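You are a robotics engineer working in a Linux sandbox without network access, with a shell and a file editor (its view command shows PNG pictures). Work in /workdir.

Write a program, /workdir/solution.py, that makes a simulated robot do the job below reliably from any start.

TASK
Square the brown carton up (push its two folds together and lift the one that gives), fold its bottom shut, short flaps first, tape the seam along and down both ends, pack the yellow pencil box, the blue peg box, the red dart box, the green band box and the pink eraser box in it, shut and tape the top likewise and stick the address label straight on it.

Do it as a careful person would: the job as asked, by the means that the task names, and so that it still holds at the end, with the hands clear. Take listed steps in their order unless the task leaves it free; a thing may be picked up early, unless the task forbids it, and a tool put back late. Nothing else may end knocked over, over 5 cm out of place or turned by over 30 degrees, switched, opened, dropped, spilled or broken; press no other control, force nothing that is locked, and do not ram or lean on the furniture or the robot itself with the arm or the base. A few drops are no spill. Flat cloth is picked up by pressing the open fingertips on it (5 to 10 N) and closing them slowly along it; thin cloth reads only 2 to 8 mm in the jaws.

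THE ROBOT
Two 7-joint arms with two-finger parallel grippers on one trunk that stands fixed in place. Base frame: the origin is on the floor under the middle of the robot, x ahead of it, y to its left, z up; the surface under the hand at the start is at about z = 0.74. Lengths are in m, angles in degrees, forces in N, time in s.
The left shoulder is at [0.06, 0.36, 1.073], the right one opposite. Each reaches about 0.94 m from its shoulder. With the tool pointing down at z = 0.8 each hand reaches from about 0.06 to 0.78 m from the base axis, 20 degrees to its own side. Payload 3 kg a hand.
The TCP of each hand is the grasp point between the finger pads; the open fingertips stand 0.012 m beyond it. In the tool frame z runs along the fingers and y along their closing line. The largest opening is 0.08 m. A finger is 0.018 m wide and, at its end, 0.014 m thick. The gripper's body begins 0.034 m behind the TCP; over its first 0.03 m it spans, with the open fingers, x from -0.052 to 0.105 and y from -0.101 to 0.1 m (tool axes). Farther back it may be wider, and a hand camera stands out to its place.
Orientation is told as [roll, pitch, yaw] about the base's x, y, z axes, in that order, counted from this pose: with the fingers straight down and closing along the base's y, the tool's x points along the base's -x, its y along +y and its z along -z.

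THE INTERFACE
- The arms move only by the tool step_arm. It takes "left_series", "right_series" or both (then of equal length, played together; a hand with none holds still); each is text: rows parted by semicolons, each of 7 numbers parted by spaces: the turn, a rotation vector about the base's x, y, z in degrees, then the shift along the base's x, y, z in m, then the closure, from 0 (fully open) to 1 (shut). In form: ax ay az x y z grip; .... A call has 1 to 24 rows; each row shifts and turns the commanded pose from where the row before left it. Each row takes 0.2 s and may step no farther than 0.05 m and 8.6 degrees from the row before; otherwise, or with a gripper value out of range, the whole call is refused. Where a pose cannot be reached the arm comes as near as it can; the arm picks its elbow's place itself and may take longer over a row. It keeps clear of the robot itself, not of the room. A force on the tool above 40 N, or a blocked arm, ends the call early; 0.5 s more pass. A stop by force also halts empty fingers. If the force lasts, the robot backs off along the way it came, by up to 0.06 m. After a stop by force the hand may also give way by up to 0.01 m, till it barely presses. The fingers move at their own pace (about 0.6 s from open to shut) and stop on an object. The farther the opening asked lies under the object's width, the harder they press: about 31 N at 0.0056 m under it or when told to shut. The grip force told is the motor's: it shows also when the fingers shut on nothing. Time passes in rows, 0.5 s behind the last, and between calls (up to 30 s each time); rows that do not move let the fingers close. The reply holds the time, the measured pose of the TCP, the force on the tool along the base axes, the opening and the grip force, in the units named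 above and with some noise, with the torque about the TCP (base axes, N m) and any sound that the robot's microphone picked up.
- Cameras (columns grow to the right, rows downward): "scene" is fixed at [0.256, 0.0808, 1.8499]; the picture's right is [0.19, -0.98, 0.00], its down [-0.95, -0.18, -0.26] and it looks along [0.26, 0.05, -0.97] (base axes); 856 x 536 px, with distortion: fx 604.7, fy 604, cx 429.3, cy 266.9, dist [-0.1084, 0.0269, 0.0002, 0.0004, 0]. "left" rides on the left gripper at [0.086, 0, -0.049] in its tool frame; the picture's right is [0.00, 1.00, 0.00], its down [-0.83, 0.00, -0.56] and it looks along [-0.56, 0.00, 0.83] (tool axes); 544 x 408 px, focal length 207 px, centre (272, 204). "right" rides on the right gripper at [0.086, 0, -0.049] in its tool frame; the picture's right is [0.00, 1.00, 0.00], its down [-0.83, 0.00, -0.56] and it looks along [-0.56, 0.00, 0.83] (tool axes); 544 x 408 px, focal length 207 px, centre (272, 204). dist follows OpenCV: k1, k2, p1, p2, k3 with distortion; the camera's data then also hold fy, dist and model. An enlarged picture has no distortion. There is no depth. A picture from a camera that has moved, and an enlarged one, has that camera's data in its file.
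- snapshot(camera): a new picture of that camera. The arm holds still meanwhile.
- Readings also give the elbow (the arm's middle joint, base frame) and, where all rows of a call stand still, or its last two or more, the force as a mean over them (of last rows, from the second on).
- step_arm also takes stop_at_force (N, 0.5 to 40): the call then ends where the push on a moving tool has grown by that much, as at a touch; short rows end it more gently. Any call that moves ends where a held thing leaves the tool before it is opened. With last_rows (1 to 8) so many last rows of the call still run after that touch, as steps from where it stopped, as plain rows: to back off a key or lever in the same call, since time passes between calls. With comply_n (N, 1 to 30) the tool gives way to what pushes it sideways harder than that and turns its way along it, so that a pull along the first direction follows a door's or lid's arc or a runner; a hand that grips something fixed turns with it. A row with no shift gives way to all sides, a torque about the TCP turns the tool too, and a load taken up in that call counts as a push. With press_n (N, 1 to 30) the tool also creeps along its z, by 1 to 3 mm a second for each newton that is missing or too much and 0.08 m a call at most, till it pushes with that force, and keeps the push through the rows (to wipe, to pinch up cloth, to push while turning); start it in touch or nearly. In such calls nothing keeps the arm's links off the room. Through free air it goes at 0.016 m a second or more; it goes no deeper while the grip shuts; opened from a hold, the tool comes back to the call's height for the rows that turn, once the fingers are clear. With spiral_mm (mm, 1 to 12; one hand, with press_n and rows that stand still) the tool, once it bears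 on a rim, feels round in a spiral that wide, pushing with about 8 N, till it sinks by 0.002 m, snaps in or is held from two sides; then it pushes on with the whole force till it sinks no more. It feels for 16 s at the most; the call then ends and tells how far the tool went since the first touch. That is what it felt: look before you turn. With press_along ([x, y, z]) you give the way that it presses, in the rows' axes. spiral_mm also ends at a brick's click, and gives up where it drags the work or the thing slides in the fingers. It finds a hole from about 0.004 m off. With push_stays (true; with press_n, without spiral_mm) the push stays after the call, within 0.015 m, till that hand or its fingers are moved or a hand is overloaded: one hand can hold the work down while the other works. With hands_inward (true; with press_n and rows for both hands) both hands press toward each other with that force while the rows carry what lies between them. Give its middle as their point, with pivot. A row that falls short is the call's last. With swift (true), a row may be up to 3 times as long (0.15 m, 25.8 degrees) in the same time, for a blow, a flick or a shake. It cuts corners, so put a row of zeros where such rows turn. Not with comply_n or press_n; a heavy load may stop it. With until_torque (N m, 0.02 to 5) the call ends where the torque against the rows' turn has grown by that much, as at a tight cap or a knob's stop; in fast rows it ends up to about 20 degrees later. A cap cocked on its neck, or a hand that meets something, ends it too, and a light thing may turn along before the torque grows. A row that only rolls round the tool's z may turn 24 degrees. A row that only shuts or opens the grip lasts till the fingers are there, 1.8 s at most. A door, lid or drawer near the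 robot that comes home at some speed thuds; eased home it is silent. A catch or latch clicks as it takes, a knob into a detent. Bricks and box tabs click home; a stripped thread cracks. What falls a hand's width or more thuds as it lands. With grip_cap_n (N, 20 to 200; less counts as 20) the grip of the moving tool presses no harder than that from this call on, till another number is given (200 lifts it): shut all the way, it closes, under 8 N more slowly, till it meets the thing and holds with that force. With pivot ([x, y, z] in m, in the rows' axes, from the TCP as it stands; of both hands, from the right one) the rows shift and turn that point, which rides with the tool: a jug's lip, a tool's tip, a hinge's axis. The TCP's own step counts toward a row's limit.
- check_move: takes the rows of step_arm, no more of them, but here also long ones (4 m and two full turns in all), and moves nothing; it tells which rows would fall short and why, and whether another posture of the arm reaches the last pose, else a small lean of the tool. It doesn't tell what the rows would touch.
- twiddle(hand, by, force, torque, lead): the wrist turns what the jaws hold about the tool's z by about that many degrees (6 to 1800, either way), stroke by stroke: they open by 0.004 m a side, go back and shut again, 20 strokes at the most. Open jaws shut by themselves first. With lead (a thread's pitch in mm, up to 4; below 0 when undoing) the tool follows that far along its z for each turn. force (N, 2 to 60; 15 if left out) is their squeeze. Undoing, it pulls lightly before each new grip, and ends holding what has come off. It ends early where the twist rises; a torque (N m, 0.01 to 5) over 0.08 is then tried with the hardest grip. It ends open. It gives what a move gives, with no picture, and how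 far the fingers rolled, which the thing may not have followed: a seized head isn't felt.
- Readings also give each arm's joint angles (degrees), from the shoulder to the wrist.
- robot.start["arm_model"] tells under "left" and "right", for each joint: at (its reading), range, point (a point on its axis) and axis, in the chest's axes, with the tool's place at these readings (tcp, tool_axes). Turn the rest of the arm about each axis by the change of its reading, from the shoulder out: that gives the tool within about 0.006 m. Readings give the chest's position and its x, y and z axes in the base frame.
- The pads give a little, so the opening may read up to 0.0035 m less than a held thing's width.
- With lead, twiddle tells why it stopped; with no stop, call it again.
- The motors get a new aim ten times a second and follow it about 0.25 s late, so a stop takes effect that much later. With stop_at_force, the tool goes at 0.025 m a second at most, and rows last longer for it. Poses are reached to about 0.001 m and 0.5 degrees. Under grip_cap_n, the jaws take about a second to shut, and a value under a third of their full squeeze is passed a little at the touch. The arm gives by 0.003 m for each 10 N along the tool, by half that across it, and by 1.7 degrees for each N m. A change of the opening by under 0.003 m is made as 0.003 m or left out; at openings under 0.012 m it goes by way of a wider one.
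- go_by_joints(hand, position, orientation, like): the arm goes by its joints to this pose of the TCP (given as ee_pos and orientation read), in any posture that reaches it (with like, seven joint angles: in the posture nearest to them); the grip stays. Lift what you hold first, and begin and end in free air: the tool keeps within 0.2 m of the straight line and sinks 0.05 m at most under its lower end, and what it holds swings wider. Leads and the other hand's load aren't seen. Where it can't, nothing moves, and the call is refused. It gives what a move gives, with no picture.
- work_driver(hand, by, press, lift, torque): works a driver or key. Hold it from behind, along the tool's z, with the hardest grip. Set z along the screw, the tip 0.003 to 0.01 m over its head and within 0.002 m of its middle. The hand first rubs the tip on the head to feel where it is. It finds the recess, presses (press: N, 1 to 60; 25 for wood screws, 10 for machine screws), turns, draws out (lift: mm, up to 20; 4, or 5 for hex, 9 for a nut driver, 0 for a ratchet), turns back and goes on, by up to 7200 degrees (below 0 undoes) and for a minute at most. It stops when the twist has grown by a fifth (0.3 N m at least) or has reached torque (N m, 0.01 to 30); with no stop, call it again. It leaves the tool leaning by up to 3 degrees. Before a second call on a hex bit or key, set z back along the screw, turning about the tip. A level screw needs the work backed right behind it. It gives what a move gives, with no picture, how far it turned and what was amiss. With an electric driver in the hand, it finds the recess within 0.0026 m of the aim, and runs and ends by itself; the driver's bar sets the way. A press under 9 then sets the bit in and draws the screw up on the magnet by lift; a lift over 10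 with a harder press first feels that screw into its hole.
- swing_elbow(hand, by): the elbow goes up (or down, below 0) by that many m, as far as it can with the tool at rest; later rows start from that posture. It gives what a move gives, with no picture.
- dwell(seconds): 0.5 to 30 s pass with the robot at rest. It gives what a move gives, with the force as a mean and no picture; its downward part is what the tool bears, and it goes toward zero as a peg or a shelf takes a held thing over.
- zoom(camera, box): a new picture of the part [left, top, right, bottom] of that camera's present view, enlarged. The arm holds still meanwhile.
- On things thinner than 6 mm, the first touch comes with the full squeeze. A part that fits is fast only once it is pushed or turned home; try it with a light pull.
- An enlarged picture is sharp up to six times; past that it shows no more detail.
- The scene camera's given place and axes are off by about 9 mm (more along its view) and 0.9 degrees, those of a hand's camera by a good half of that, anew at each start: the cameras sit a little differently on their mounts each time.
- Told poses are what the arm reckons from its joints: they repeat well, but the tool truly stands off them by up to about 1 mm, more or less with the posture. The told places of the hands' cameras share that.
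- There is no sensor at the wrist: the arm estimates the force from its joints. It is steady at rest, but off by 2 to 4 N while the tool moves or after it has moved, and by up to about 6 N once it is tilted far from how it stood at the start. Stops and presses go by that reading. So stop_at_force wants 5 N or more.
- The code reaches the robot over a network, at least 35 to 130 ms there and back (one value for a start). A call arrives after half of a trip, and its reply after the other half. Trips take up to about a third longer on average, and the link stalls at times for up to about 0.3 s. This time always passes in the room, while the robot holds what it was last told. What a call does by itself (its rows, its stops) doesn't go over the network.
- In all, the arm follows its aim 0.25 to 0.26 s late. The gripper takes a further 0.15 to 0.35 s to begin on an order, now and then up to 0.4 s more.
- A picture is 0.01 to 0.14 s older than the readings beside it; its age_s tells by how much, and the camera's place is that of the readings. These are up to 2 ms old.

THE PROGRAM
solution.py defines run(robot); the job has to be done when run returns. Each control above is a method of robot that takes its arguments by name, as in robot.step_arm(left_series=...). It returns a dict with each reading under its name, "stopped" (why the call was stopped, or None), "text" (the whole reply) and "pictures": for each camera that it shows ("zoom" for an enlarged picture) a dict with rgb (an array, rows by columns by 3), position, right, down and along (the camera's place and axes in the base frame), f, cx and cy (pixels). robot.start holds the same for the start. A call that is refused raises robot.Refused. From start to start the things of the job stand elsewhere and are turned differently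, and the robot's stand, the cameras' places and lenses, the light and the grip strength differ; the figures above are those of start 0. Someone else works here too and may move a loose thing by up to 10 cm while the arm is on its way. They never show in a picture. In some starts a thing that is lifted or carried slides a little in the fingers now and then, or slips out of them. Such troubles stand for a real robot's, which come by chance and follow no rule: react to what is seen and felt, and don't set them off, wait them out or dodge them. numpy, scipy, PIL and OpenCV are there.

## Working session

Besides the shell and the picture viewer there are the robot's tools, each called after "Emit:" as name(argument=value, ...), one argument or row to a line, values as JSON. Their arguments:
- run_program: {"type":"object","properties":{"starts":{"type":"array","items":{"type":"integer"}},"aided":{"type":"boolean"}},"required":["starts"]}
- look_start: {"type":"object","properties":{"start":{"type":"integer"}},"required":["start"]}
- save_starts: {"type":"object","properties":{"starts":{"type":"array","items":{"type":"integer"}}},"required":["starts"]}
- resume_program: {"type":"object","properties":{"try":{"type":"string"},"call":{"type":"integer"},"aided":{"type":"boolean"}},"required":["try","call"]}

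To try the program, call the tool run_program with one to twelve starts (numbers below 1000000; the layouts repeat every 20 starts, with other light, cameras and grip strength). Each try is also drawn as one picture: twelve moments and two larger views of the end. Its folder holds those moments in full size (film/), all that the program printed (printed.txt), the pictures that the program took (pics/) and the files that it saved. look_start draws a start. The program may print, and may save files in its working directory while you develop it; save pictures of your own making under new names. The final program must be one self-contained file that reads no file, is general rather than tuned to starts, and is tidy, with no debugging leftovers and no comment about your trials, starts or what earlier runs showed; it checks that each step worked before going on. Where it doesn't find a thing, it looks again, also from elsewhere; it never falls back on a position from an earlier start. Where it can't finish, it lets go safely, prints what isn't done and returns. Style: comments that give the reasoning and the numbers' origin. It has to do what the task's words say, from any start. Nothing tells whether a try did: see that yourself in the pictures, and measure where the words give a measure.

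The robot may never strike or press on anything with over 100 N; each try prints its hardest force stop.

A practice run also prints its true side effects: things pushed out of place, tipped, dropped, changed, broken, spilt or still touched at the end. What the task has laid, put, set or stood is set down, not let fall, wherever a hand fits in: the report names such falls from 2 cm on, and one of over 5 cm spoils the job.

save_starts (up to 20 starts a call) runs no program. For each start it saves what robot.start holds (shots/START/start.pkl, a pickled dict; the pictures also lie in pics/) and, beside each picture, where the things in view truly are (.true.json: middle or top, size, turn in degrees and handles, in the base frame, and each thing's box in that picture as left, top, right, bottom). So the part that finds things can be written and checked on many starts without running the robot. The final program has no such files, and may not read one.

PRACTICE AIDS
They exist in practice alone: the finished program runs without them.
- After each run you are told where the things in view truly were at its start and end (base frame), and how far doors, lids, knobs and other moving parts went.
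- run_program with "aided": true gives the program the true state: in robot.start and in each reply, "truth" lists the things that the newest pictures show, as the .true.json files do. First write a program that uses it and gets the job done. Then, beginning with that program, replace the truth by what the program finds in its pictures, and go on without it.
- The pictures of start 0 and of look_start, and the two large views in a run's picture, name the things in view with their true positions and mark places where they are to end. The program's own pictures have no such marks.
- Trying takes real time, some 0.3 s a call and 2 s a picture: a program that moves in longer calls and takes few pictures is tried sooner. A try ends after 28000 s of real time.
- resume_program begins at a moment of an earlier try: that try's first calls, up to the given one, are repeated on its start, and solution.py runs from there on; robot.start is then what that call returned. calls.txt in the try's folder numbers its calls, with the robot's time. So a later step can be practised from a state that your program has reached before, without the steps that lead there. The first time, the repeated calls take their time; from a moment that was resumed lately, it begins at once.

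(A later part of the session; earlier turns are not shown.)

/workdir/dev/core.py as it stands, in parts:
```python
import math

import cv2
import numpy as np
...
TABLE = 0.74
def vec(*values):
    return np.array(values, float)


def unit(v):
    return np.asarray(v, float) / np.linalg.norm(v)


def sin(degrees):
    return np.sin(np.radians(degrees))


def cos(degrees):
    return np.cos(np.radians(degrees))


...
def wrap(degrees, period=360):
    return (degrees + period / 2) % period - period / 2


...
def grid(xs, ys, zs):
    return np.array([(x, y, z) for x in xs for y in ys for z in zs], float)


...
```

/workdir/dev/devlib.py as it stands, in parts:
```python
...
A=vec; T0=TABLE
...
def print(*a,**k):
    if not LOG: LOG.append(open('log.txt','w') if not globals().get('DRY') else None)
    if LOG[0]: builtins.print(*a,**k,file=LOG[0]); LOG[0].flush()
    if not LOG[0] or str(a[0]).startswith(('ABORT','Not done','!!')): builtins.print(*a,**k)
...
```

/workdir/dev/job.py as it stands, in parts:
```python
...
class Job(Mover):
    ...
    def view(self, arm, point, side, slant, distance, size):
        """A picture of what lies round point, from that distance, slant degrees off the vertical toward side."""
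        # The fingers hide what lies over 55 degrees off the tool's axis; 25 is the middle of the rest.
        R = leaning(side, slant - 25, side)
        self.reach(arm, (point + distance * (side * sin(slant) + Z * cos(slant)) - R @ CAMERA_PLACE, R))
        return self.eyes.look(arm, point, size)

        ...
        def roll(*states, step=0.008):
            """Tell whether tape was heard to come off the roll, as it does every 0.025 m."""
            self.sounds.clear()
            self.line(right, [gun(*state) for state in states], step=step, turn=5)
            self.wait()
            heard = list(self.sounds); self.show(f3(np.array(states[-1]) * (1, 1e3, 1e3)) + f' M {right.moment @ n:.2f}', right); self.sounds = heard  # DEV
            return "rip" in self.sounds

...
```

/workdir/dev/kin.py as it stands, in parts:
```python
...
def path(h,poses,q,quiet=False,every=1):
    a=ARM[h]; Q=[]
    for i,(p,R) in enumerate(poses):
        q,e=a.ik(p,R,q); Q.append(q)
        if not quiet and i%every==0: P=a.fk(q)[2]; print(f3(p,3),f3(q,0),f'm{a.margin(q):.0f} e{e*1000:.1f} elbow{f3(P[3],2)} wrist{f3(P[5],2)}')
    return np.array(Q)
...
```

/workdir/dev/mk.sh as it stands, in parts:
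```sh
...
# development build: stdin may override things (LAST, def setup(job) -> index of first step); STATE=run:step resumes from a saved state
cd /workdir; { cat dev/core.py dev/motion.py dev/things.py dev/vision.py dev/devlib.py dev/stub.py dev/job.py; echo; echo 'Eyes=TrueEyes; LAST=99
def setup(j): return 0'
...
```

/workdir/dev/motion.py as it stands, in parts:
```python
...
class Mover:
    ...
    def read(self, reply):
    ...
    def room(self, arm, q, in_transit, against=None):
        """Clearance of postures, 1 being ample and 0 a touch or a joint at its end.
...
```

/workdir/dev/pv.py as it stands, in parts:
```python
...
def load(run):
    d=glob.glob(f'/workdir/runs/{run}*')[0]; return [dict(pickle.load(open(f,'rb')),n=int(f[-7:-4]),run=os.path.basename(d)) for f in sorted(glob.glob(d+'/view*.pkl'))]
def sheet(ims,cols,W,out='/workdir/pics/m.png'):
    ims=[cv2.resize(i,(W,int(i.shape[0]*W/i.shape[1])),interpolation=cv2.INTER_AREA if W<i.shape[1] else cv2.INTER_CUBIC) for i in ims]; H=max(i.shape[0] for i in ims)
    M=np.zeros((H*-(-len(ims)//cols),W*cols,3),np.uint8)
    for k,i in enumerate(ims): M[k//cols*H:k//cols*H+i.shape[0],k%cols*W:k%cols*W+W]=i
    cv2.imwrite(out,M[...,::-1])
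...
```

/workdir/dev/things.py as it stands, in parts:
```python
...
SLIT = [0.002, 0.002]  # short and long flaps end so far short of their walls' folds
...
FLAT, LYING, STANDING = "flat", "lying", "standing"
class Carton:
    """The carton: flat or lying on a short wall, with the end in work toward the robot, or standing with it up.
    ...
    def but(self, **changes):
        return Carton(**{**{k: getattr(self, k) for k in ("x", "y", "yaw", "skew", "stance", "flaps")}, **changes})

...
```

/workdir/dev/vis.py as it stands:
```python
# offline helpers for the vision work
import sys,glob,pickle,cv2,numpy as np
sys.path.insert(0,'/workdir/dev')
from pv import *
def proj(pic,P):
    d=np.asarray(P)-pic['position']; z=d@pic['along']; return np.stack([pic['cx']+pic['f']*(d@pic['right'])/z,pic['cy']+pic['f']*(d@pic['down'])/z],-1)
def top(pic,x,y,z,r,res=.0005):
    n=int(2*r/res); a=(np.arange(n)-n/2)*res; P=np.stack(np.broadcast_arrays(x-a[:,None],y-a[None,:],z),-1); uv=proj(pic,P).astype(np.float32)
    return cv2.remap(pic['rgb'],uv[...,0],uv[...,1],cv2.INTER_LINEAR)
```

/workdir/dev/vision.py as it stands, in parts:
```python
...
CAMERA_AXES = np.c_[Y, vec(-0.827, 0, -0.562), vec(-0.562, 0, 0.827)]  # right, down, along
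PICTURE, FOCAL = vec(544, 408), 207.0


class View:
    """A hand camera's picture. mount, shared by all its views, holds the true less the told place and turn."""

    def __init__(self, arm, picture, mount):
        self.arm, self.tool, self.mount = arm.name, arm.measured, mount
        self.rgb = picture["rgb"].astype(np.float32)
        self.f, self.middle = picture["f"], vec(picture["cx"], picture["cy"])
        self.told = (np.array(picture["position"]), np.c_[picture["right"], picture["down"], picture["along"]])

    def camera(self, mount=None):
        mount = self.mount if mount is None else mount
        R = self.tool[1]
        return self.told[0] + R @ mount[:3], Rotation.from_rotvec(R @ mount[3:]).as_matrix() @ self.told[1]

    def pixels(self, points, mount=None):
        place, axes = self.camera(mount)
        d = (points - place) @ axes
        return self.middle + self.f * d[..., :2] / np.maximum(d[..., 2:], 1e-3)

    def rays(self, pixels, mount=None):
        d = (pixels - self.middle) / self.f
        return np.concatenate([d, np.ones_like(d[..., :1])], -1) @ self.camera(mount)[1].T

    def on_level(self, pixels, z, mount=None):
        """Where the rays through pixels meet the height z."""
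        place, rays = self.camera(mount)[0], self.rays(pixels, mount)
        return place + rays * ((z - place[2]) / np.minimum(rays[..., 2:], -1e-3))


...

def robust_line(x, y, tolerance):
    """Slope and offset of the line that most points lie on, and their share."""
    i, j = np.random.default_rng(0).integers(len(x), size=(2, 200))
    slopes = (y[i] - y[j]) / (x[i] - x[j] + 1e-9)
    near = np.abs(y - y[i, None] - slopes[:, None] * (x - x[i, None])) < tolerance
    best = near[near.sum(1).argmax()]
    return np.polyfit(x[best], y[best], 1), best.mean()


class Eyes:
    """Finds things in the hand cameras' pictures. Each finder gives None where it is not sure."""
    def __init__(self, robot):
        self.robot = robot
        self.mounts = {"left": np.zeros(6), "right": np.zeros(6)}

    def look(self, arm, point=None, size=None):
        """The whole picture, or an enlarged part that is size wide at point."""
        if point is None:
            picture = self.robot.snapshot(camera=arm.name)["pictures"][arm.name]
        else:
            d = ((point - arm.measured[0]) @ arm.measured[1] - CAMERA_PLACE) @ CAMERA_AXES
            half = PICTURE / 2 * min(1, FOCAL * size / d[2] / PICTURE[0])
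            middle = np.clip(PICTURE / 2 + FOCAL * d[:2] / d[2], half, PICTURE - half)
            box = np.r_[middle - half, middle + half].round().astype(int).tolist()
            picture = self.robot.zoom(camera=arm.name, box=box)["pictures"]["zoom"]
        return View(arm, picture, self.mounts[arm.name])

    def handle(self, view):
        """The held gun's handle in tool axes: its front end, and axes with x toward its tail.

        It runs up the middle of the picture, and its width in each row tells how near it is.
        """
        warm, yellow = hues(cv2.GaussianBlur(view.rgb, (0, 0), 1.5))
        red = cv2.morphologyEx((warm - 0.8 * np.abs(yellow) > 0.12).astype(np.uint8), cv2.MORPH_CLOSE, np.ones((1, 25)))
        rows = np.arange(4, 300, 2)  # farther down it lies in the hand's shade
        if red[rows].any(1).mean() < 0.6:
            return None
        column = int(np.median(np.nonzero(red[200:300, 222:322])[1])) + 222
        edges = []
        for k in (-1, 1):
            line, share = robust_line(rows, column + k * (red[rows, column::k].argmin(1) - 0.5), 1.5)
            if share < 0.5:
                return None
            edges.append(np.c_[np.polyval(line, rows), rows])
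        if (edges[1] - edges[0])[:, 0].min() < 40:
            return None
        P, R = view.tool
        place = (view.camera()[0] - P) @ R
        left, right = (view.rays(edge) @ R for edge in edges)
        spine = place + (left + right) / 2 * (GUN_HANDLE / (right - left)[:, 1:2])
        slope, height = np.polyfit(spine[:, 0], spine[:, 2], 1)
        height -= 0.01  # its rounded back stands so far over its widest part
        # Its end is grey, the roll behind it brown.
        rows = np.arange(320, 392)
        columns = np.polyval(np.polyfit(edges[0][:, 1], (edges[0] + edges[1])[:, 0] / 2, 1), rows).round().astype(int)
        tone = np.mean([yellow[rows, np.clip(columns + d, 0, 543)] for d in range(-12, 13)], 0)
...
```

View /workdir/pics/m.png

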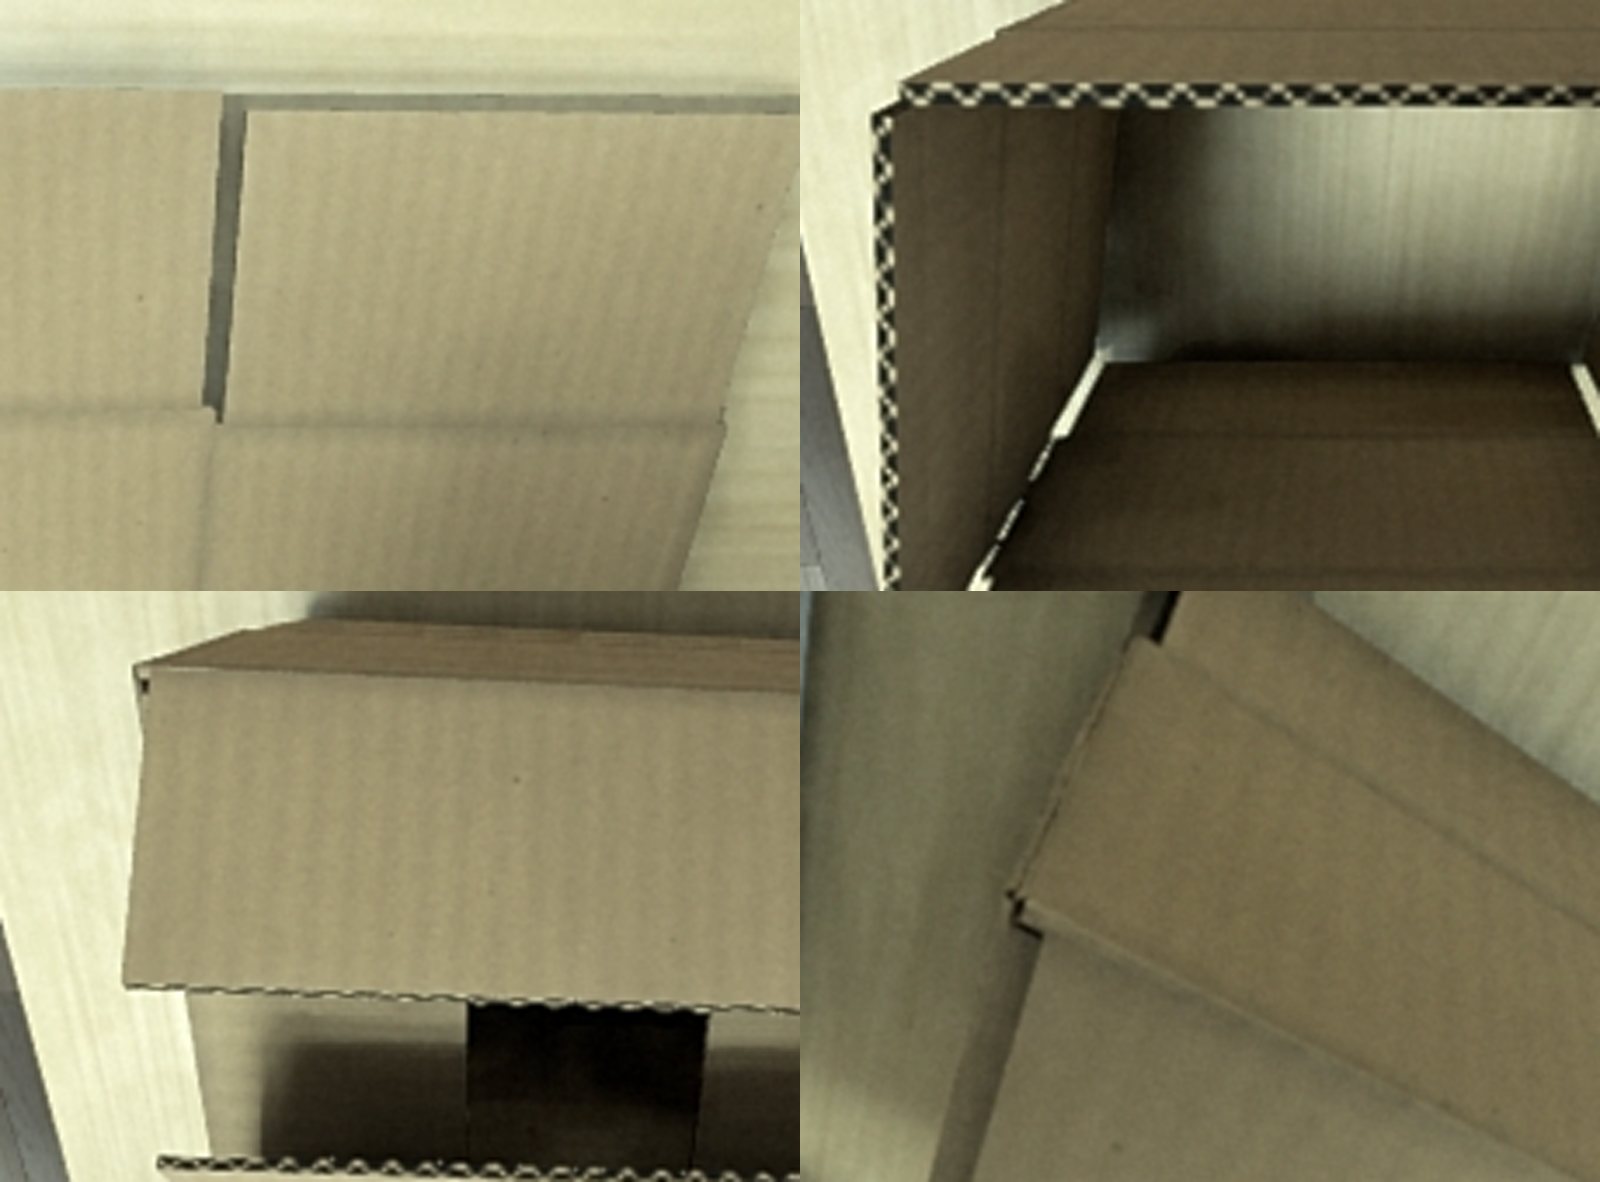

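```bash
cd /workdir; cp dev/vision.py dev/vision0.py; python3 - <<'E'
t=open('dev/vision0.py').read()
a=t.index('class View:'); b=t.index('def robust_line')
new='''class Camera:
    """What has been learnt of one hand's camera."""

    def __init__(self):
        self.mount = np.zeros(6)  # its true less its told place and turn, in tool axes (m, radians)
        self.wood = np.zeros(2)  # the table's hues as it shows them


def sample(image, pixels):
    """The image's values at pixels, which count from its corner; zero outside it."""
    at = (pixels.reshape(-1, 2) - 0.5).astype(np.float32)
    at = np.resize(at, (len(at) // 1000 + 1, 1000, 2))  # remap takes no very long rows
    values = cv2.remap(image, at, None, cv2.INTER_LINEAR).reshape(-1, *image.shape[2:])
    return values[:pixels.size // 2].reshape(pixels.shape[:-1] + image.shape[2:])


def blurred(image, pixels):
    return cv2.GaussianBlur(image, (0, 0), pixels)


class View:
    """A hand camera's picture, and the geometry that ties it to the room."""

    def __init__(self, arm, picture, camera):
        self.camera, self.tool = camera, arm.measured
        self.rgb = picture["rgb"].astype(np.float32)
        self.f, self.middle = picture["f"], vec(picture["cx"], picture["cy"])
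        self.told = (np.array(picture["position"]), np.c_[picture["right"], picture["down"], picture["along"]])
        P, R = self.tool
        self.fingers = np.array([(P + R @ vec(-0.012, k * (arm.width / 2 - 0.001), 0.014), R @ X * 0.024,
                                  R @ Y * k * 0.028, R @ Z * -0.07) for k in (1, -1)])

    def eye(self, mount=None):
        mount = self.camera.mount if mount is None else mount
        R = self.tool[1]
        return self.told[0] + R @ mount[:3], Rotation.from_rotvec(R @ mount[3:]).as_matrix() @ self.told[1]

    def pixels(self, points, mount=None):
        place, axes = self.eye(mount)
        d = (points - place) @ axes
        return self.middle + self.f * d[..., :2] / np.maximum(d[..., 2:], 1e-3)

    def rays(self, pixels):
        d = (pixels - self.middle) / self.f
        return np.concatenate([d, np.ones_like(d[..., :1])], -1) @ self.eye()[1].T

    def on_level(self, pixels, z):
        """Where the rays through pixels meet the height z."""
        place, rays = self.eye()[0], self.rays(pixels)
        return place + rays * ((z - place[2]) / np.minimum(rays[..., 2:], -1e-3))

    def shows(self, points, slabs=np.zeros((0, 4, 3))):
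        """Which points lie in the picture, hidden neither by the slabs nor by the fingers."""
        slabs = np.r_[slabs, self.fingers]
        inverse = np.linalg.inv(slabs[:, 1:])
        start = np.einsum("ki,kij->kj", self.eye()[0] - slabs[:, 0], inverse)[:, None]
        way = (points - slabs[:, :1]) @ inverse - start + 1e-12
        ends = (0.002 - start) / way, (0.998 - start) / way
        enter, leave = np.minimum(*ends).max(-1), np.maximum(*ends).min(-1)
        pixels = self.pixels(points)
        return ~(enter < np.minimum(leave, 1)).any(0) & ((pixels > 4) & (pixels < PICTURE - 4)).all(-1)

    @cached_property
    def raw_hues(self):
        """Logarithms of red over green and of green over blue, which shade leaves alone."""
        return -np.diff(np.log(blurred(self.rgb, 1.2) + 4), axis=2)

    @property
    def hues(self):
        """The same less the table's, which takes the colour of light and camera out."""
        return np.moveaxis(self.raw_hues - self.camera.wood.astype(np.float32), 2, 0)

    @cached_property
    def tones(self):
        """Brightness, and two differences of colour, which count more: card on wood differs little else."""
        r, g, b = np.moveaxis(blurred(self.rgb, 0.6), 2, 0)
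        k = np.exp(self.camera.wood).astype(np.float32)
        return np.dstack([(r + g + b) / 3, 3 * (r - g * k[0]), 1.5 * (g - b * k[1])])

    @cached_property
    def brown(self):
        warm, yellow = self.hues
        return (warm > 0.035) & (warm < 0.3) & (np.abs(yellow - 0.1) < 0.25)

    @cached_property
    def edges(self):
        """How clear (0 to 1) the edges beside brown card are, times cosine and sine of twice their direction."""
        dx, dy = (cv2.Sobel(self.tones, -1, i, 1 - i) / (8 * blurred(self.tones[..., 0], 3)[..., None] + 160) for i in (1, 0))
        xx, xy, yy = (blurred((a * b).sum(2), 0.8) for a, b in ((dx, dx), (dx, dy), (dy, dy)))
        near = cv2.dilate(self.brown.astype(np.uint8), np.ones((9, 9)))
        return np.dstack([yy - xx, -2 * xy]) * (near / (xx + yy + FAINT ** 2))[..., None]


class Outline:
    """Points along those edges of some slabs that a view shows."""

    def __init__(self, view, slabs, spacing=0.008):
        self.view = view
        spots = []
        for k, sizes in enumerate(np.linalg.norm(slabs[:, 1:], axis=2)):
            for axis in np.flatnonzero(sizes > 0.02):
                n = round(sizes[axis] / spacing)
                local = np.roll(np.c_[np.repeat((np.arange(n) + 0.5) / n, 4), np.tile([(0, 0), (0, 1), (1, 0), (1, 1)], (n, 1))], axis, 1)
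                spots.append(np.c_[np.tile((k, axis), (4 * n, 1)), local])
        spots = np.concatenate(spots)
        self.slab, axis, self.local = spots[:, 0].astype(int), spots[:, 1].astype(int), spots[:, 2:]
        points = self.points(slabs)
        keep = view.shows(points, slabs)
        self.slab, self.local, self.start = self.slab[keep], self.local[keep], points[keep]
        self.pixels = view.pixels(self.start)
        way = view.pixels(self.start + slabs[self.slab, 1 + axis[keep]] * 0.01) - self.pixels
        self.way = way / np.linalg.norm(way, axis=1, keepdims=True)
        self.normal = self.way[:, ::-1] * (1, -1)

    def points(self, slabs):
        return slabs[self.slab, 0] + np.einsum("ni,nij->nj", self.local, slabs[self.slab, 1:])

    def support(self, edges, shifts=np.zeros((1, 3))):
        """For each shift of the slabs, how well each point lies on an edge of its own direction."""
        x, y = self.way.T
        return (sample(edges, self.view.pixels(self.start + shifts[:, None])) * np.c_[x * x - y * y, 2 * x * y]).sum(-1)

    def snap(self, reach):
        """Find the picture's edge beside each point, up to reach pixels off, and how far it is to be trusted."""
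        steps = np.arange(-reach - 1, reach + 1.1, 0.5)
        across = self.pixels[:, None] + self.normal[:, None] * steps[:, None]
        profile = np.mean([sample(self.view.tones, across + self.way[:, None] * d) for d in range(-4, 5)], 0)
        slope = np.linalg.norm(profile[:, 2:] - profile[:, :-2], axis=2) / (profile[..., :1].mean(1) + 20)
        before, here, after = slope[:, :-2], slope[:, 1:-1], slope[:, 2:]
        clear = np.where((here >= before) & (here > after), here ** 2 / (here ** 2 + FAINT ** 2), 0)
        rows = np.arange(len(clear)), (clear * np.exp(-(steps[2:-2] / reach) ** 2)).argmax(1)
        rest = (after - before)[rows] / np.maximum(4 * (2 * here - before - after)[rows], 1e-9)
        self.found = self.pixels + self.normal * (steps[2:-2][rows[1]] + np.clip(rest, -0.25, 0.25))[:, None]
        self.trust = clear[rows]
        return self

    def misses(self, slabs, mount=None):
        return self.trust * ((self.view.pixels(self.points(slabs), mount) - self.found) * self.normal).sum(1)


'''
t=t[:a]+new+t[b:]
t=t.replace("PICTURE, FOCAL = vec(544, 408), 207.0\n","PICTURE, FOCAL = vec(544, 408), 207.0\nFAINT = 0.025  # an edge counts from this change of tone a pixel on; wood grain and flutes stay under it\n")
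t=t.replace('self.mounts = {"left": np.zeros(6), "right": np.zeros(6)}','self.cameras = {"left": Camera(), "right": Camera()}').replace('self.mounts[arm.name]','self.cameras[arm.name]')
t=t.replace('warm, yellow = hues(cv2.GaussianBlur(view.rgb, (0, 0), 1.5))','warm, yellow = view.hues').replace('view.camera()[0]','view.eye()[0]')
open('dev/vision.py','w').write(t)
c=open('dev/core.py').read()
if 'cached_property' not in c: open('dev/core.py','w').write(c.replace('import math\n','import math\nfrom functools import cached_property\n',1))
E
cat > dev/off.py <<'E'
# offline: the final code's namespace + saved views
import sys,json,types,time; sys.path.insert(0,'/workdir/dev')
from vis import *
for _f in ('core','things','vision'): exec(compile(open(f'/workdir/dev/{_f}.py').read(),_f+'.py','exec'))
np.set_printoptions(precision=4, suppress=True, linewidth=200)
def f3(v,n=1): return '('+','.join(f'{x:.{n}f}' for x in v)+')'
def mkview(v,cam=None):
    w=View(types.SimpleNamespace(name=v['arm'],measured=v['pose'],width=v.get('widths',{}).get(v['arm'],.08)),v['pic'],cam or Camera()); w.rec=v; return w
def views(run):
    e=Eyes(None); return e,[mkview(v,e.cameras[v['arm']]) for v in load(run)]
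def old(g): return g and Carton(g['x'],g['y'],g['yaw'],g['skew'],g.get('stance') or (LYING if g['lying'] else STANDING),g['flaps'])
def true_flat(T):
    P=[];A=[]
    for k,o in (('brown carton',.07),('back wall',-.07),('left wall',.1),('right wall',-.1)):
        if k in T: P.append((np.array(T[k]['centre'][:2]),o))
    for k,t in T.items():
        if k.endswith('wall'): a=np.array(t['axis'][:2]); A.append(a*np.sign(a[0]))
        if k.endswith('flap'): a=np.array(t['axis'][:2]); a=a*np.sign(a[1]); A.append(vec(a[1],-a[0]))
    if not A or not P: return None
    a=unit(np.mean(A,0)); e=vec(-a[1],a[0]); c=np.mean([p-e*o for p,o in P],0)
    return Carton(*c,np.degrees(np.arctan2(a[1],a[0])),88,FLAT)
def drawn(v,c,k=2,gain=1.2):
    im=cv2.resize(np.clip(v.rgb*gain,0,255).astype(np.uint8),None,fx=k,fy=k,interpolation=cv2.INTER_CUBIC)
    if c is not None:
        o=Outline(v,c if isinstance(c,np.ndarray) else c.slabs()); s=o.support(v.edges)[0]
        for p,q in zip(o.pixels,s): cv2.circle(im,tuple((p*k-.5).round().astype(int).tolist()),1,(0,255,0) if q>.3 else (255,0,0),-1)
    return im
RUNS=['080_start0','080_start5','080_start11','080_start13','080_start18','077_start0','077_start2','077_start10','077_start11','077_start13','077_start17','073_start6','073_start2','073_start10']
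E
python3 - <<'E'
exec(open('/workdir/dev/off.py').read())
e,V=views('080_start5')
for v in (V[0],V[3]):
    P=grid(np.arange(.3,.7,.01),np.arange(-.4,.4,.01),(TABLE,)); h=sample(v.raw_hues,v.pixels(P[v.shows(P)])); 
    H,a,b=np.histogram2d(*h.T,bins=(np.arange(-.3,.4,.01),np.arange(0.05,.7,.02))); H=blurred(H,1); i,j=np.unravel_index(H.argmax(),H.shape); v.camera.wood=vec(a[i]+.005,b[j]+.01); print(v.camera.wood)
ims=[]
for n in (1,7,10,15):
    v=V[n-1]; t=time.time(); c=true_flat(v.rec['truth']) if n<9 else old(v.rec['answer']); E=v.edges; t1=time.time(); o=Outline(v,c.slabs()); print(len(o.start),t1-t,time.time()-t1)
    ims+=[drawn(v,c,1),np.repeat((np.linalg.norm(E,axis=2)*255).astype(np.uint8)[...,None],3,2)]
sheet(ims,4,500)
E
```

```text
[-0.005  0.22 ]
[0.015 0.24 ]
473 0.04737067222595215 0.007405757904052734
460 0.05132150650024414 0.007050275802612305
722 0.04917311668395996 0.0075871944427490234
388 0.05185222625732422 0.0074770450592041016
```

View /workdir/pics/m.png

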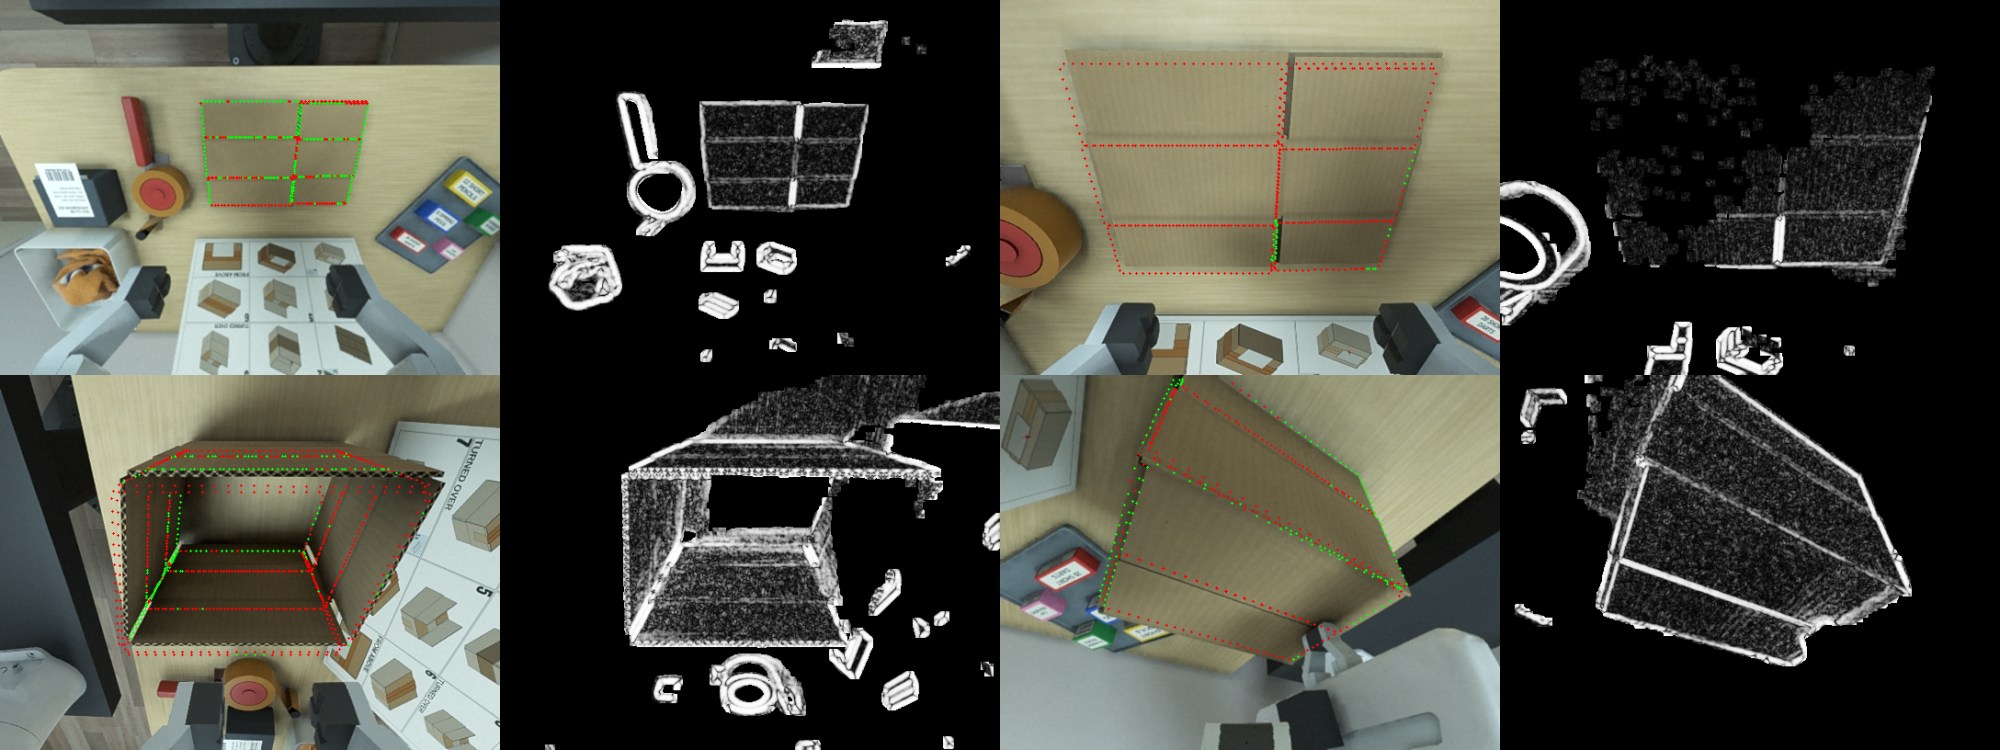

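```bash
cd /workdir; python3 - <<'E'
exec(open('/workdir/dev/off.py').read())
for r in ('080_start5','080_start18','080_start13'):
  e,V=views(r); out=[]
  for v in V[:8]:
    c=true_flat(v.rec['truth'])
    if c is None: continue
    P=c.centre+grid(np.arange(-.15,.15,.01),(0,),np.arange(-.1,.1,.01))@c.axes.T; P=P[v.shows(P)]
    Q=c.centre+grid(np.arange(-.2,.2,.005),(0,),(-.13,.13))@c.axes.T; Q=Q[v.shows(Q)]
    h=sample(v.raw_hues,v.pixels(P)); g=sample(v.raw_hues,v.pixels(Q))
    out.append(f"{v.rec['arm'][0]} c{f3(np.percentile(h[:,0],(10,50,90)),2)},{np.median(h[:,1]):.2f} t{f3(np.median(g,0),2)}")
  print(r,*out,sep='\n  ')
E
```

```text
080_start5
  r c(0.04,0.04,0.05),0.27 t(-0.00,0.23)
  r c(0.03,0.04,0.05),0.27 t(-0.00,0.24)
  r c(0.04,0.04,0.05),0.27 t(-0.00,0.23)
  l c(0.04,0.04,0.05),0.25 t(0.00,0.20)
  l c(0.04,0.04,0.05),0.26 t(0.00,0.21)
  l c(0.04,0.04,0.05),0.26 t(0.00,0.21)
  l c(0.04,0.05,0.07),0.26 t(0.01,0.22)
  l c(0.04,0.05,0.07),0.26 t(0.01,0.22)
080_start18
  r c(0.16,0.17,0.18),0.34 t(0.11,0.29)
  r c(0.15,0.16,0.17),0.33 t(0.12,0.29)
  r c(0.16,0.17,0.18),0.34 t(0.11,0.29)
  l c(0.03,0.04,0.04),0.25 t(-0.00,0.21)
  l c(0.03,0.04,0.04),0.25 t(-0.00,0.18)
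  l c(0.03,0.04,0.04),0.25 t(-0.01,0.20)
  l c(0.03,0.04,0.07),0.26 t(0.00,0.23)
  l c(0.03,0.04,0.07),0.26 t(-0.00,0.22)
080_start13
  r c(0.01,0.02,0.03),0.28 t(-0.03,0.24)
  r c(0.01,0.02,0.03),0.28 t(-0.03,0.24)
  r c(0.01,0.02,0.03),0.28 t(-0.03,0.24)
  l c(-0.06,-0.06,-0.05),0.22 t(-0.10,0.17)
  l c(-0.06,-0.06,-0.05),0.21 t(-0.10,0.15)
  l c(-0.07,-0.06,-0.05),0.22 t(-0.10,0.17)
  l c(-0.06,-0.06,-0.03),0.22 t(-0.10,0.19)
  l c(-0.06,-0.06,-0.03),0.22 t(-0.10,0.18)
```

```bash
cd /workdir; python3 - <<'E'
t=open('dev/vision.py').read()
a=t.index('    @cached_property\n    def brown'); b=t.index('class Outline:')
t=t[:a]+'''    @cached_property
    def edges(self):
        """How clear (0 to 1) an edge beside brown card is, for each of 12 directions and each pixel.

        Smoothed over 9 pixels along it, the flutes in a cut edge turn into one dark band.
        """
        warm, yellow = self.hues
        # Card is 0.045 warmer than wood.
        brown = cv2.dilate(((warm > 0.012) & (warm < 0.25) & (np.abs(yellow - 0.1) < 0.25)).astype(np.uint8), np.ones((9, 9)))
        light = blurred(self.tones[..., 0], 3) + 20
        y, x = np.mgrid[-10:11, -10:11]
        maps = []
        for a in range(0, 180, 15):
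            along, across = x * cos(a) + y * sin(a), y * cos(a) - x * sin(a)
            kernel = across * np.exp(-(along / 6) ** 2 - across ** 2 / 2)
            slope = (cv2.filter2D(self.tones, -1, kernel / (kernel * across).sum()) ** 2).sum(2) / light ** 2
            maps.append(blurred(brown * slope / (slope + FAINT ** 2), 1.2))
        return np.pad(maps, ((0, 0), (0, 1), (0, 1)))


'''+t[b:]
a=t.index('    def support('); b=t.index('    def snap(')
t=t[:a]+'''    def support(self, shifts=np.zeros((1, 3))):
        """For each shift of the slabs, how well each point lies on an edge of its own direction."""
        direction = np.round(np.degrees(np.arctan2(*self.way.T[::-1])) / 15).astype(int) % 12
        x, y = np.moveaxis(np.clip(self.view.pixels(self.start + shifts[:, None]), -1, PICTURE).astype(int), -1, 0)
        return self.view.edges[direction, y, x]

'''+t[b:]
a=t.index('    def handle(')
t=t[:a]+'''    def place_carton(self, view, guess, far, turns, skews=(0,)):
        """The best of all places up to far from the guess, and of those turns and skews."""
        steps = np.arange(-far, far + 1e-6, 0.002 + far / 30)
        shifts, best = grid(steps, steps, (0,)), (-np.inf, guess)
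        for turn, skew, _ in grid(turns, skews, (0,)):
            carton = guess.but(yaw=guess.yaw + turn, skew=guess.skew + skew)
            score = (Outline(view, carton.slabs(), 0.012).support(shifts) - CHANCE).sum(1)
            dx, dy, _ = shifts[score.argmax()]
            best = max(best, (score.max(), carton.but(x=carton.x + dx, y=carton.y + dy)), key=lambda pair: pair[0])
        return best[1]

    def settle(self, views, carton, calibrate=False):
        """Bring the carton's edges onto those in the pictures, and the cameras' mounts with them if asked."""
        cameras = list({view.camera: None for view in views}) if calibrate else []
        start = vec(carton.x, carton.y, carton.yaw, carton.skew, *carton.flaps[0], *np.ravel([c.mount for c in cameras]))
        # How far each number may be off; these weigh against the edges only where the edges say little.
        loose = vec(0.01, 0.01, 5, *((0.01,) * 5 if carton.stance == FLAT else (5,) * 5), *MOUNT_ERROR * len(cameras))
        centre = start * (np.arange(len(start)) < 8)

        def model(x):
            return carton.but(x=x[0], y=x[1], yaw=x[2], skew=x[3], flaps=[x[4:8], carton.flaps[1]])

        def misses(x):
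            mounts, slabs = dict(zip(cameras, x[8:].reshape(-1, 6))), model(x).slabs()
            return np.concatenate([o.misses(slabs, mounts.get(o.view.camera)) for o in outlines] + [(x - centre) / loose])

        x = start
        for reach in (12, 8, 5, 3, 2, 2) if calibrate else (5, 3, 2):
            outlines = [Outline(view, model(x).slabs(), 0.005).snap(reach) for view in views]
            x = least_squares(misses, x, loss="cauchy", f_scale=reach / 4, x_scale=loose, max_nfev=12).x
            for camera, mount in zip(cameras, x[8:].reshape(-1, 6)):
                camera.mount = mount
        return model(x)

    def calibrate(self, views):
        """Learn each camera's colours from the table, and its mount from the flat carton's edges."""
        for view in views[::3]:
            points = grid(np.arange(0.38, 0.65, 0.005), np.arange(-0.4, 0.5, 0.005), (TABLE,))
            hues = sample(view.raw_hues, view.pixels(points[view.shows(points)]))
            # Wood and card are the yellowest of the large things, and of the two the wood is the cooler.
            view.camera.wood = np.percentile(hues[np.abs(hues[:, 1] - np.percentile(hues[:, 1], 70)) < 0.07], 25, axis=0)
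        flat = self.place_carton(views[0], Carton(0.48, -0.03, 0, 88, FLAT), 0.15, range(-180, 180, 4))
        return self.settle(views, flat, calibrate=True)

'''+t[a:]
t=t.replace("FAINT = 0.025  #","MOUNT_ERROR = (0.004,) * 3 + (0.007,) * 3\nCHANCE = 0.35\nFAINT = 0.018  #")
open('dev/vision.py','w').write(t)
t=open('dev/off.py').read().replace('s=o.support(v.edges)[0]','s=o.support()[0]').replace('q>.3','q>.45')
open('dev/off.py','w').write(t)
E
python3 - <<'E'
exec(open('/workdir/dev/off.py').read())
for r in RUNS[:5]+RUNS[5:6]+RUNS[8:10]:
    e,V=views(r); t=time.time(); c=e.calibrate(V[:6]); T=true_flat({**V[0].rec['truth'],**V[3].rec['truth']})
    print(r,f'{time.time()-t:.1f}s','d',f3(((c.x-T.x)*1e3,(c.y-T.y)*1e3,wrap(c.yaw-T.yaw))),*[f3(np.r_[k.mount[:3]*1e3,np.degrees(k.mount[3:])],2)+f3(k.wood,2) for k in e.cameras.values()],f3([Outline(v,c.slabs()).support().mean() for v in V[:6]],2))
E
```

```text
080_start0 7.8s d (-3.7,-0.9,-0.0) (-8.84,-2.03,-4.47,-0.43,1.00,0.64)(-0.02,0.25) (1.60,-5.92,-7.50,-0.63,0.04,-0.75)(-0.03,0.25) (0.59,0.64,0.65,0.63,0.52,0.57)
080_start5 7.2s d (-0.0,0.1,-0.2) (-10.50,6.30,0.54,1.50,0.13,-0.24)(0.01,0.23) (2.04,-8.44,7.21,-1.39,0.10,0.73)(-0.00,0.23) (0.60,0.56,0.59,0.62,0.62,0.64)
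080_start11 6.9s d (-1.9,-1.8,0.2) (2.59,-2.36,-4.49,0.58,0.16,-0.48)(0.00,0.25) (3.01,-1.41,-2.61,0.44,-0.98,-0.01)(-0.01,0.26) (0.62,0.62,0.61,0.54,0.60,0.51)
080_start13 9.3s d (-1.0,0.8,0.3) (-4.95,0.43,2.95,0.49,0.58,-0.69)(-0.09,0.19) (-6.53,1.87,-1.94,0.26,0.64,-0.08)(-0.03,0.24) (0.65,0.62,0.58,0.67,0.71,0.61)
080_start18 6.8s d (-1.2,-0.3,-0.2) (-1.84,1.15,7.24,0.02,-0.74,-0.52)(0.00,0.23) (-10.50,6.59,9.85,0.45,0.69,0.67)(0.12,0.30) (0.59,0.59,0.64,0.65,0.69,0.59)
077_start0 6.4s d (-3.7,-0.7,0.0) (-10.21,-2.50,-5.45,-0.52,1.22,0.62)(-0.02,0.25) (1.51,-5.74,-7.17,-0.62,0.03,-0.76)(-0.03,0.25) (0.59,0.65,0.66,0.63,0.51,0.57)
077_start11 8.0s d (-2.2,-2.1,0.3) (3.15,-3.41,-3.15,0.46,0.10,-0.54)(0.00,0.25) (2.51,3.09,-5.46,1.13,-0.86,-0.06)(-0.01,0.26) (0.63,0.61,0.61,0.54,0.60,0.51)
077_start13 8.3s d (-1.2,1.0,0.4) (-7.15,-3.45,-2.57,-0.16,1.06,-0.65)(-0.09,0.19) (-6.00,1.90,-1.38,0.29,0.52,-0.22)(-0.03,0.24) (0.64,0.62,0.58,0.67,0.71,0.60)
```

```bash
cd /workdir; cat > /tmp/sift.py <<'E'
exec(open('/workdir/dev/off.py').read())
from itertools import combinations
def feats(v):
    g=cv2.resize(cv2.cvtColor(v.rgb.astype(np.uint8),cv2.COLOR_RGB2GRAY),None,fx=2,fy=2,interpolation=cv2.INTER_CUBIC)
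    k,d=cv2.SIFT_create(contrastThreshold=.015,enable_precise_upscale=True).detectAndCompute(g,None)
    return (np.array([p.pt for p in k])+.5)/2, np.sqrt(d/d.sum(1,keepdims=True))
def rays(v,px,m):
    p,A=v.eye(m); d=np.c_[(px-v.middle)/v.f,np.ones(len(px))]@A.T; return p,d/np.linalg.norm(d,axis=1,keepdims=True)
def epi(a,b,pa,pb,ma,mb):
    (p,da),(q,db)=rays(a,pa,ma),rays(b,pb,mb); t=unit(q-p)
    na,nb=np.cross(t,da),np.cross(t,db)
    return 207*(na*db).sum(1)/np.sqrt((na**2).sum(1)+(nb**2).sum(1))
def match(V):
    F=[feats(v) for v in V]; M=[]
    for i,j in combinations(range(len(V)),2):
        m=cv2.BFMatcher().knnMatch(F[i][1],F[j][1],2); m=[a for a,b in m if a.distance<.8*b.distance]
        pa,pb=F[i][0][[a.queryIdx for a in m]],F[j][0][[a.trainIdx for a in m]]
        k=(np.abs(epi(V[i],V[j],pa,pb,np.zeros(6),np.zeros(6)))<14)&(np.linalg.norm(pa-pb,axis=1)>25); M.append((i,j,pa[k],pb[k]))
    return M
if __name__=='__main__':
  for r in RUNS[:5]+RUNS[5:6]+RUNS[8:10]:
    e,V=views(r); V=V[:6]; t=time.time(); M=match(V); L=vec(*MOUNT_ERROR*2)
    def f(x): m=[x[6:]]*3+[x[:6]]*3; return np.concatenate([epi(V[i],V[j],a,b,m[i],m[j]) for i,j,a,b in M]+[x/L*.3])
    x=np.zeros(12)
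    for s in (3,1,.3): x=least_squares(f,x,loss='cauchy',f_scale=s,x_scale=L).x
    R=f(x); print(r,f'{time.time()-t:.1f}s',[len(m[2]) for m in M],(np.abs(R)<.6).sum(),*[f3(np.r_[k[:3]*1e3,np.degrees(k[3:])],2) for k in x.reshape(2,6)])
E
python3 /tmp/sift.py
```

```text
080_start0 4.0s [39, 91, 140, 60, 73, 22, 106, 39, 113, 54, 65, 22, 83, 177, 78] 809 (-3.11,-0.96,-1.88,-0.32,0.03,0.58) (1.40,-4.50,-11.95,-0.53,0.35,-0.15)
080_start5 4.5s [92, 200, 84, 84, 54, 109, 62, 59, 55, 83, 120, 59, 111, 132, 135] 1072 (-7.07,-6.43,-1.45,-0.25,-0.39,-0.04) (2.85,1.76,6.68,-0.07,-0.03,0.61)
080_start11 3.7s [79, 121, 156, 70, 83, 69, 52, 53, 107, 55, 69, 73, 61, 114, 75] 879 (4.22,-2.85,-0.91,0.36,0.04,-0.15) (0.42,-1.65,-2.35,0.14,-0.55,0.45)
080_start13 5.7s [77, 140, 75, 40, 48, 61, 34, 13, 16, 44, 51, 19, 82, 150, 70] 644 (-2.97,-3.04,2.37,-0.20,0.09,-0.16) (0.13,4.44,-0.55,0.63,0.02,0.17)
080_start18 4.5s [106, 202, 177, 103, 102, 93, 125, 95, 127, 87, 128, 91, 107, 213, 107] 1363 (-1.73,-0.32,3.47,-0.50,-0.91,-0.31) (-5.64,0.80,6.70,-0.51,0.13,0.26)
077_start0 4.3s [51, 64, 152, 75, 88, 18, 104, 44, 105, 54, 75, 30, 70, 167, 74] 803 (-2.83,-1.54,-0.95,-0.38,0.01,0.51) (1.35,-4.61,-11.11,-0.52,0.35,-0.18)
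077_start11 3.5s [65, 134, 149, 59, 79, 74, 66, 53, 103, 53, 77, 74, 50, 122, 71] 852 (4.10,-1.67,-0.60,0.44,0.10,-0.10) (1.43,-0.83,-1.26,0.20,-0.66,0.51)
077_start13 6.2s [72, 139, 58, 30, 46, 59, 27, 19, 23, 39, 66, 23, 84, 141, 77] 634 (-2.45,-2.44,1.33,-0.15,0.11,-0.08) (-0.08,4.40,-1.76,0.61,0.04,0.15)
```

```bash
cd /workdir; cat > /tmp/ref.py <<'E'
__name__='x'; exec(open('/tmp/sift.py').read())
import pickle
def show(m): return f3(np.r_[m[:3]*1e3,np.degrees(m[3:])],2)
REF={}
for r in RUNS:
    e,V=views(r); S=V[:6]; M=match(S); L=vec(*MOUNT_ERROR*2)
    def f(x): m=[x[6:]]*3+[x[:6]]*3; return np.concatenate([epi(S[i],S[j],a,b,m[i],m[j]) for i,j,a,b in M]+[x/L*.3])
    x=np.zeros(12)
    for s in (3,1,.3): x=least_squares(f,x,loss='cauchy',f_scale=s,x_scale=L).x
    x0=x.copy()
    for view in S[::3]:
        points = grid(np.arange(0.38, 0.65, 0.005), np.arange(-0.4, 0.5, 0.005), (TABLE,))
        hues = sample(view.raw_hues, view.pixels(points[view.shows(points)]))
        view.camera.wood = np.percentile(hues[np.abs(hues[:, 1] - np.percentile(hues[:, 1], 70)) < 0.07], 25, axis=0)
    D=[(v,true_flat(v.rec['truth'])) for v in V if v.rec.get('kind')=='flat' or v.rec['n']<7]+[(v,old(v.rec['answer'])) for v in V if v.rec.get('kind')=='carton' and v.rec['answer'] and v.rec['answer']['res']<.001]
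    D=[d for d in D if d[1] is not None]
    x=np.r_[x,.003,.003]
    for reach in (6,4,3,2,2):
        e.cameras['left'].mount,e.cameras['right'].mount=x[:6],x[6:12]; SLIT[:]=x[12:]
        O=[Outline(v,c.slabs(),.005).snap(reach) for v,c in D]
        def g(x):
            SLIT[:]=x[12:]
            return np.concatenate([f(x[:12])]+[o.misses(c.slabs(),x[:6] if v.rec['arm']=='left' else x[6:12])*(1 if v.rec['n']<7 else .5) for o,(v,c) in zip(O,D)])
        x=least_squares(g,x,loss='cauchy',f_scale=reach/5,x_scale=np.r_[L,.001,.001],max_nfev=8).x
    REF[r]=(x,[e.cameras[a].wood for a in ('left','right')])
    print(r,len(D),show(x[:6]),show(x[6:12]),f3(x[12:]*1e3),'sift-ref',f3((x0-x[:12])[[0,1,2,6,7,8]]*1e3),flush=True)
pickle.dump(REF,open('/workdir/dev/ref.pkl','wb'))
E
python3 /tmp/ref.py
```

```text
080_start0 31 (-2.78,1.24,-1.63,-0.24,0.13,0.66) (1.58,-5.23,-12.39,-0.59,0.46,-0.18) (3.2,3.1) sift-ref (-0.3,-2.2,-0.2,-0.2,0.7,0.4)
080_start5 31 (-7.71,-8.43,-2.31,-0.40,-0.31,-0.27) (1.52,0.51,6.07,-0.18,0.06,0.43) (3.2,3.4) sift-ref (0.6,2.0,0.9,1.3,1.3,0.6)
080_start11 19 (4.29,-4.33,-0.76,0.15,0.20,-0.10) (-0.67,-3.46,-0.77,-0.03,-0.47,0.29) (2.4,3.6) sift-ref (-0.1,1.5,-0.2,1.1,1.8,-1.6)
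080_start13 17 (-3.56,-3.47,4.63,-0.27,0.16,-0.09) (-2.70,4.15,1.50,0.58,0.12,0.04) (3.2,3.3) sift-ref (0.6,0.4,-2.3,2.8,0.3,-2.0)
080_start18 16 (-1.78,-2.12,5.37,-0.70,-0.86,-0.37) (-6.05,-0.91,10.23,-0.69,0.08,0.25) (3.0,3.2) sift-ref (0.1,1.8,-1.9,0.4,1.7,-3.5)
077_start0 17 (-2.72,1.16,-2.08,-0.21,0.12,0.64) (2.05,-5.08,-11.79,-0.58,0.37,-0.17) (3.5,2.8) sift-ref (-0.1,-2.7,1.1,-0.7,0.5,0.7)
077_start2 15 (6.86,-2.29,5.26,0.13,-0.02,0.33) (-2.71,1.38,12.56,0.32,-0.13,0.24) (2.4,3.7) sift-ref (1.7,0.3,-3.8,-0.7,-4.0,-3.4)
077_start10 28 (-2.78,-0.62,-3.62,0.02,0.05,0.09) (-3.70,-1.37,1.89,0.41,-0.12,-0.29) (3.1,3.4) sift-ref (0.5,1.9,-0.5,0.6,-0.1,-0.7)
077_start11 16 (4.75,-4.49,-1.05,0.17,0.17,-0.20) (-0.29,-3.52,-0.80,-0.04,-0.54,0.26) (2.3,3.4) sift-ref (-0.6,2.8,0.5,1.7,2.7,-0.5)
077_start13 16 (-3.95,-3.29,4.59,-0.22,0.22,-0.11) (-2.99,5.48,-0.18,0.72,0.18,0.14) (3.4,3.1) sift-ref (1.5,0.8,-3.3,2.9,-1.1,-1.6)
077_start17 30 (-3.45,-1.90,-4.54,-0.26,0.03,0.01) (0.67,5.13,-5.27,-0.01,0.33,0.62) (1.7,3.5) sift-ref (-1.0,0.0,-0.5,1.5,0.5,0.0)
073_start6 28 (-3.19,-4.84,5.34,0.12,0.75,-0.18) (-1.94,-0.91,-1.99,-0.32,0.30,-0.07) (3.6,3.4) sift-ref (0.6,-1.8,-1.1,0.9,-0.7,0.2)
073_start2 28 (6.75,-2.51,4.56,0.14,0.09,0.39) (-4.30,-4.24,11.98,-0.07,0.03,-0.07) (2.6,3.4) sift-ref (-0.6,0.2,-1.0,0.4,0.9,-0.8)
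073_start10 20 (-2.25,-0.86,-3.34,-0.05,-0.02,0.12) (-3.47,-1.05,1.73,0.46,-0.12,-0.22) (3.1,3.3) sift-ref (0.5,1.7,1.4,0.4,-0.1,1.2)
```

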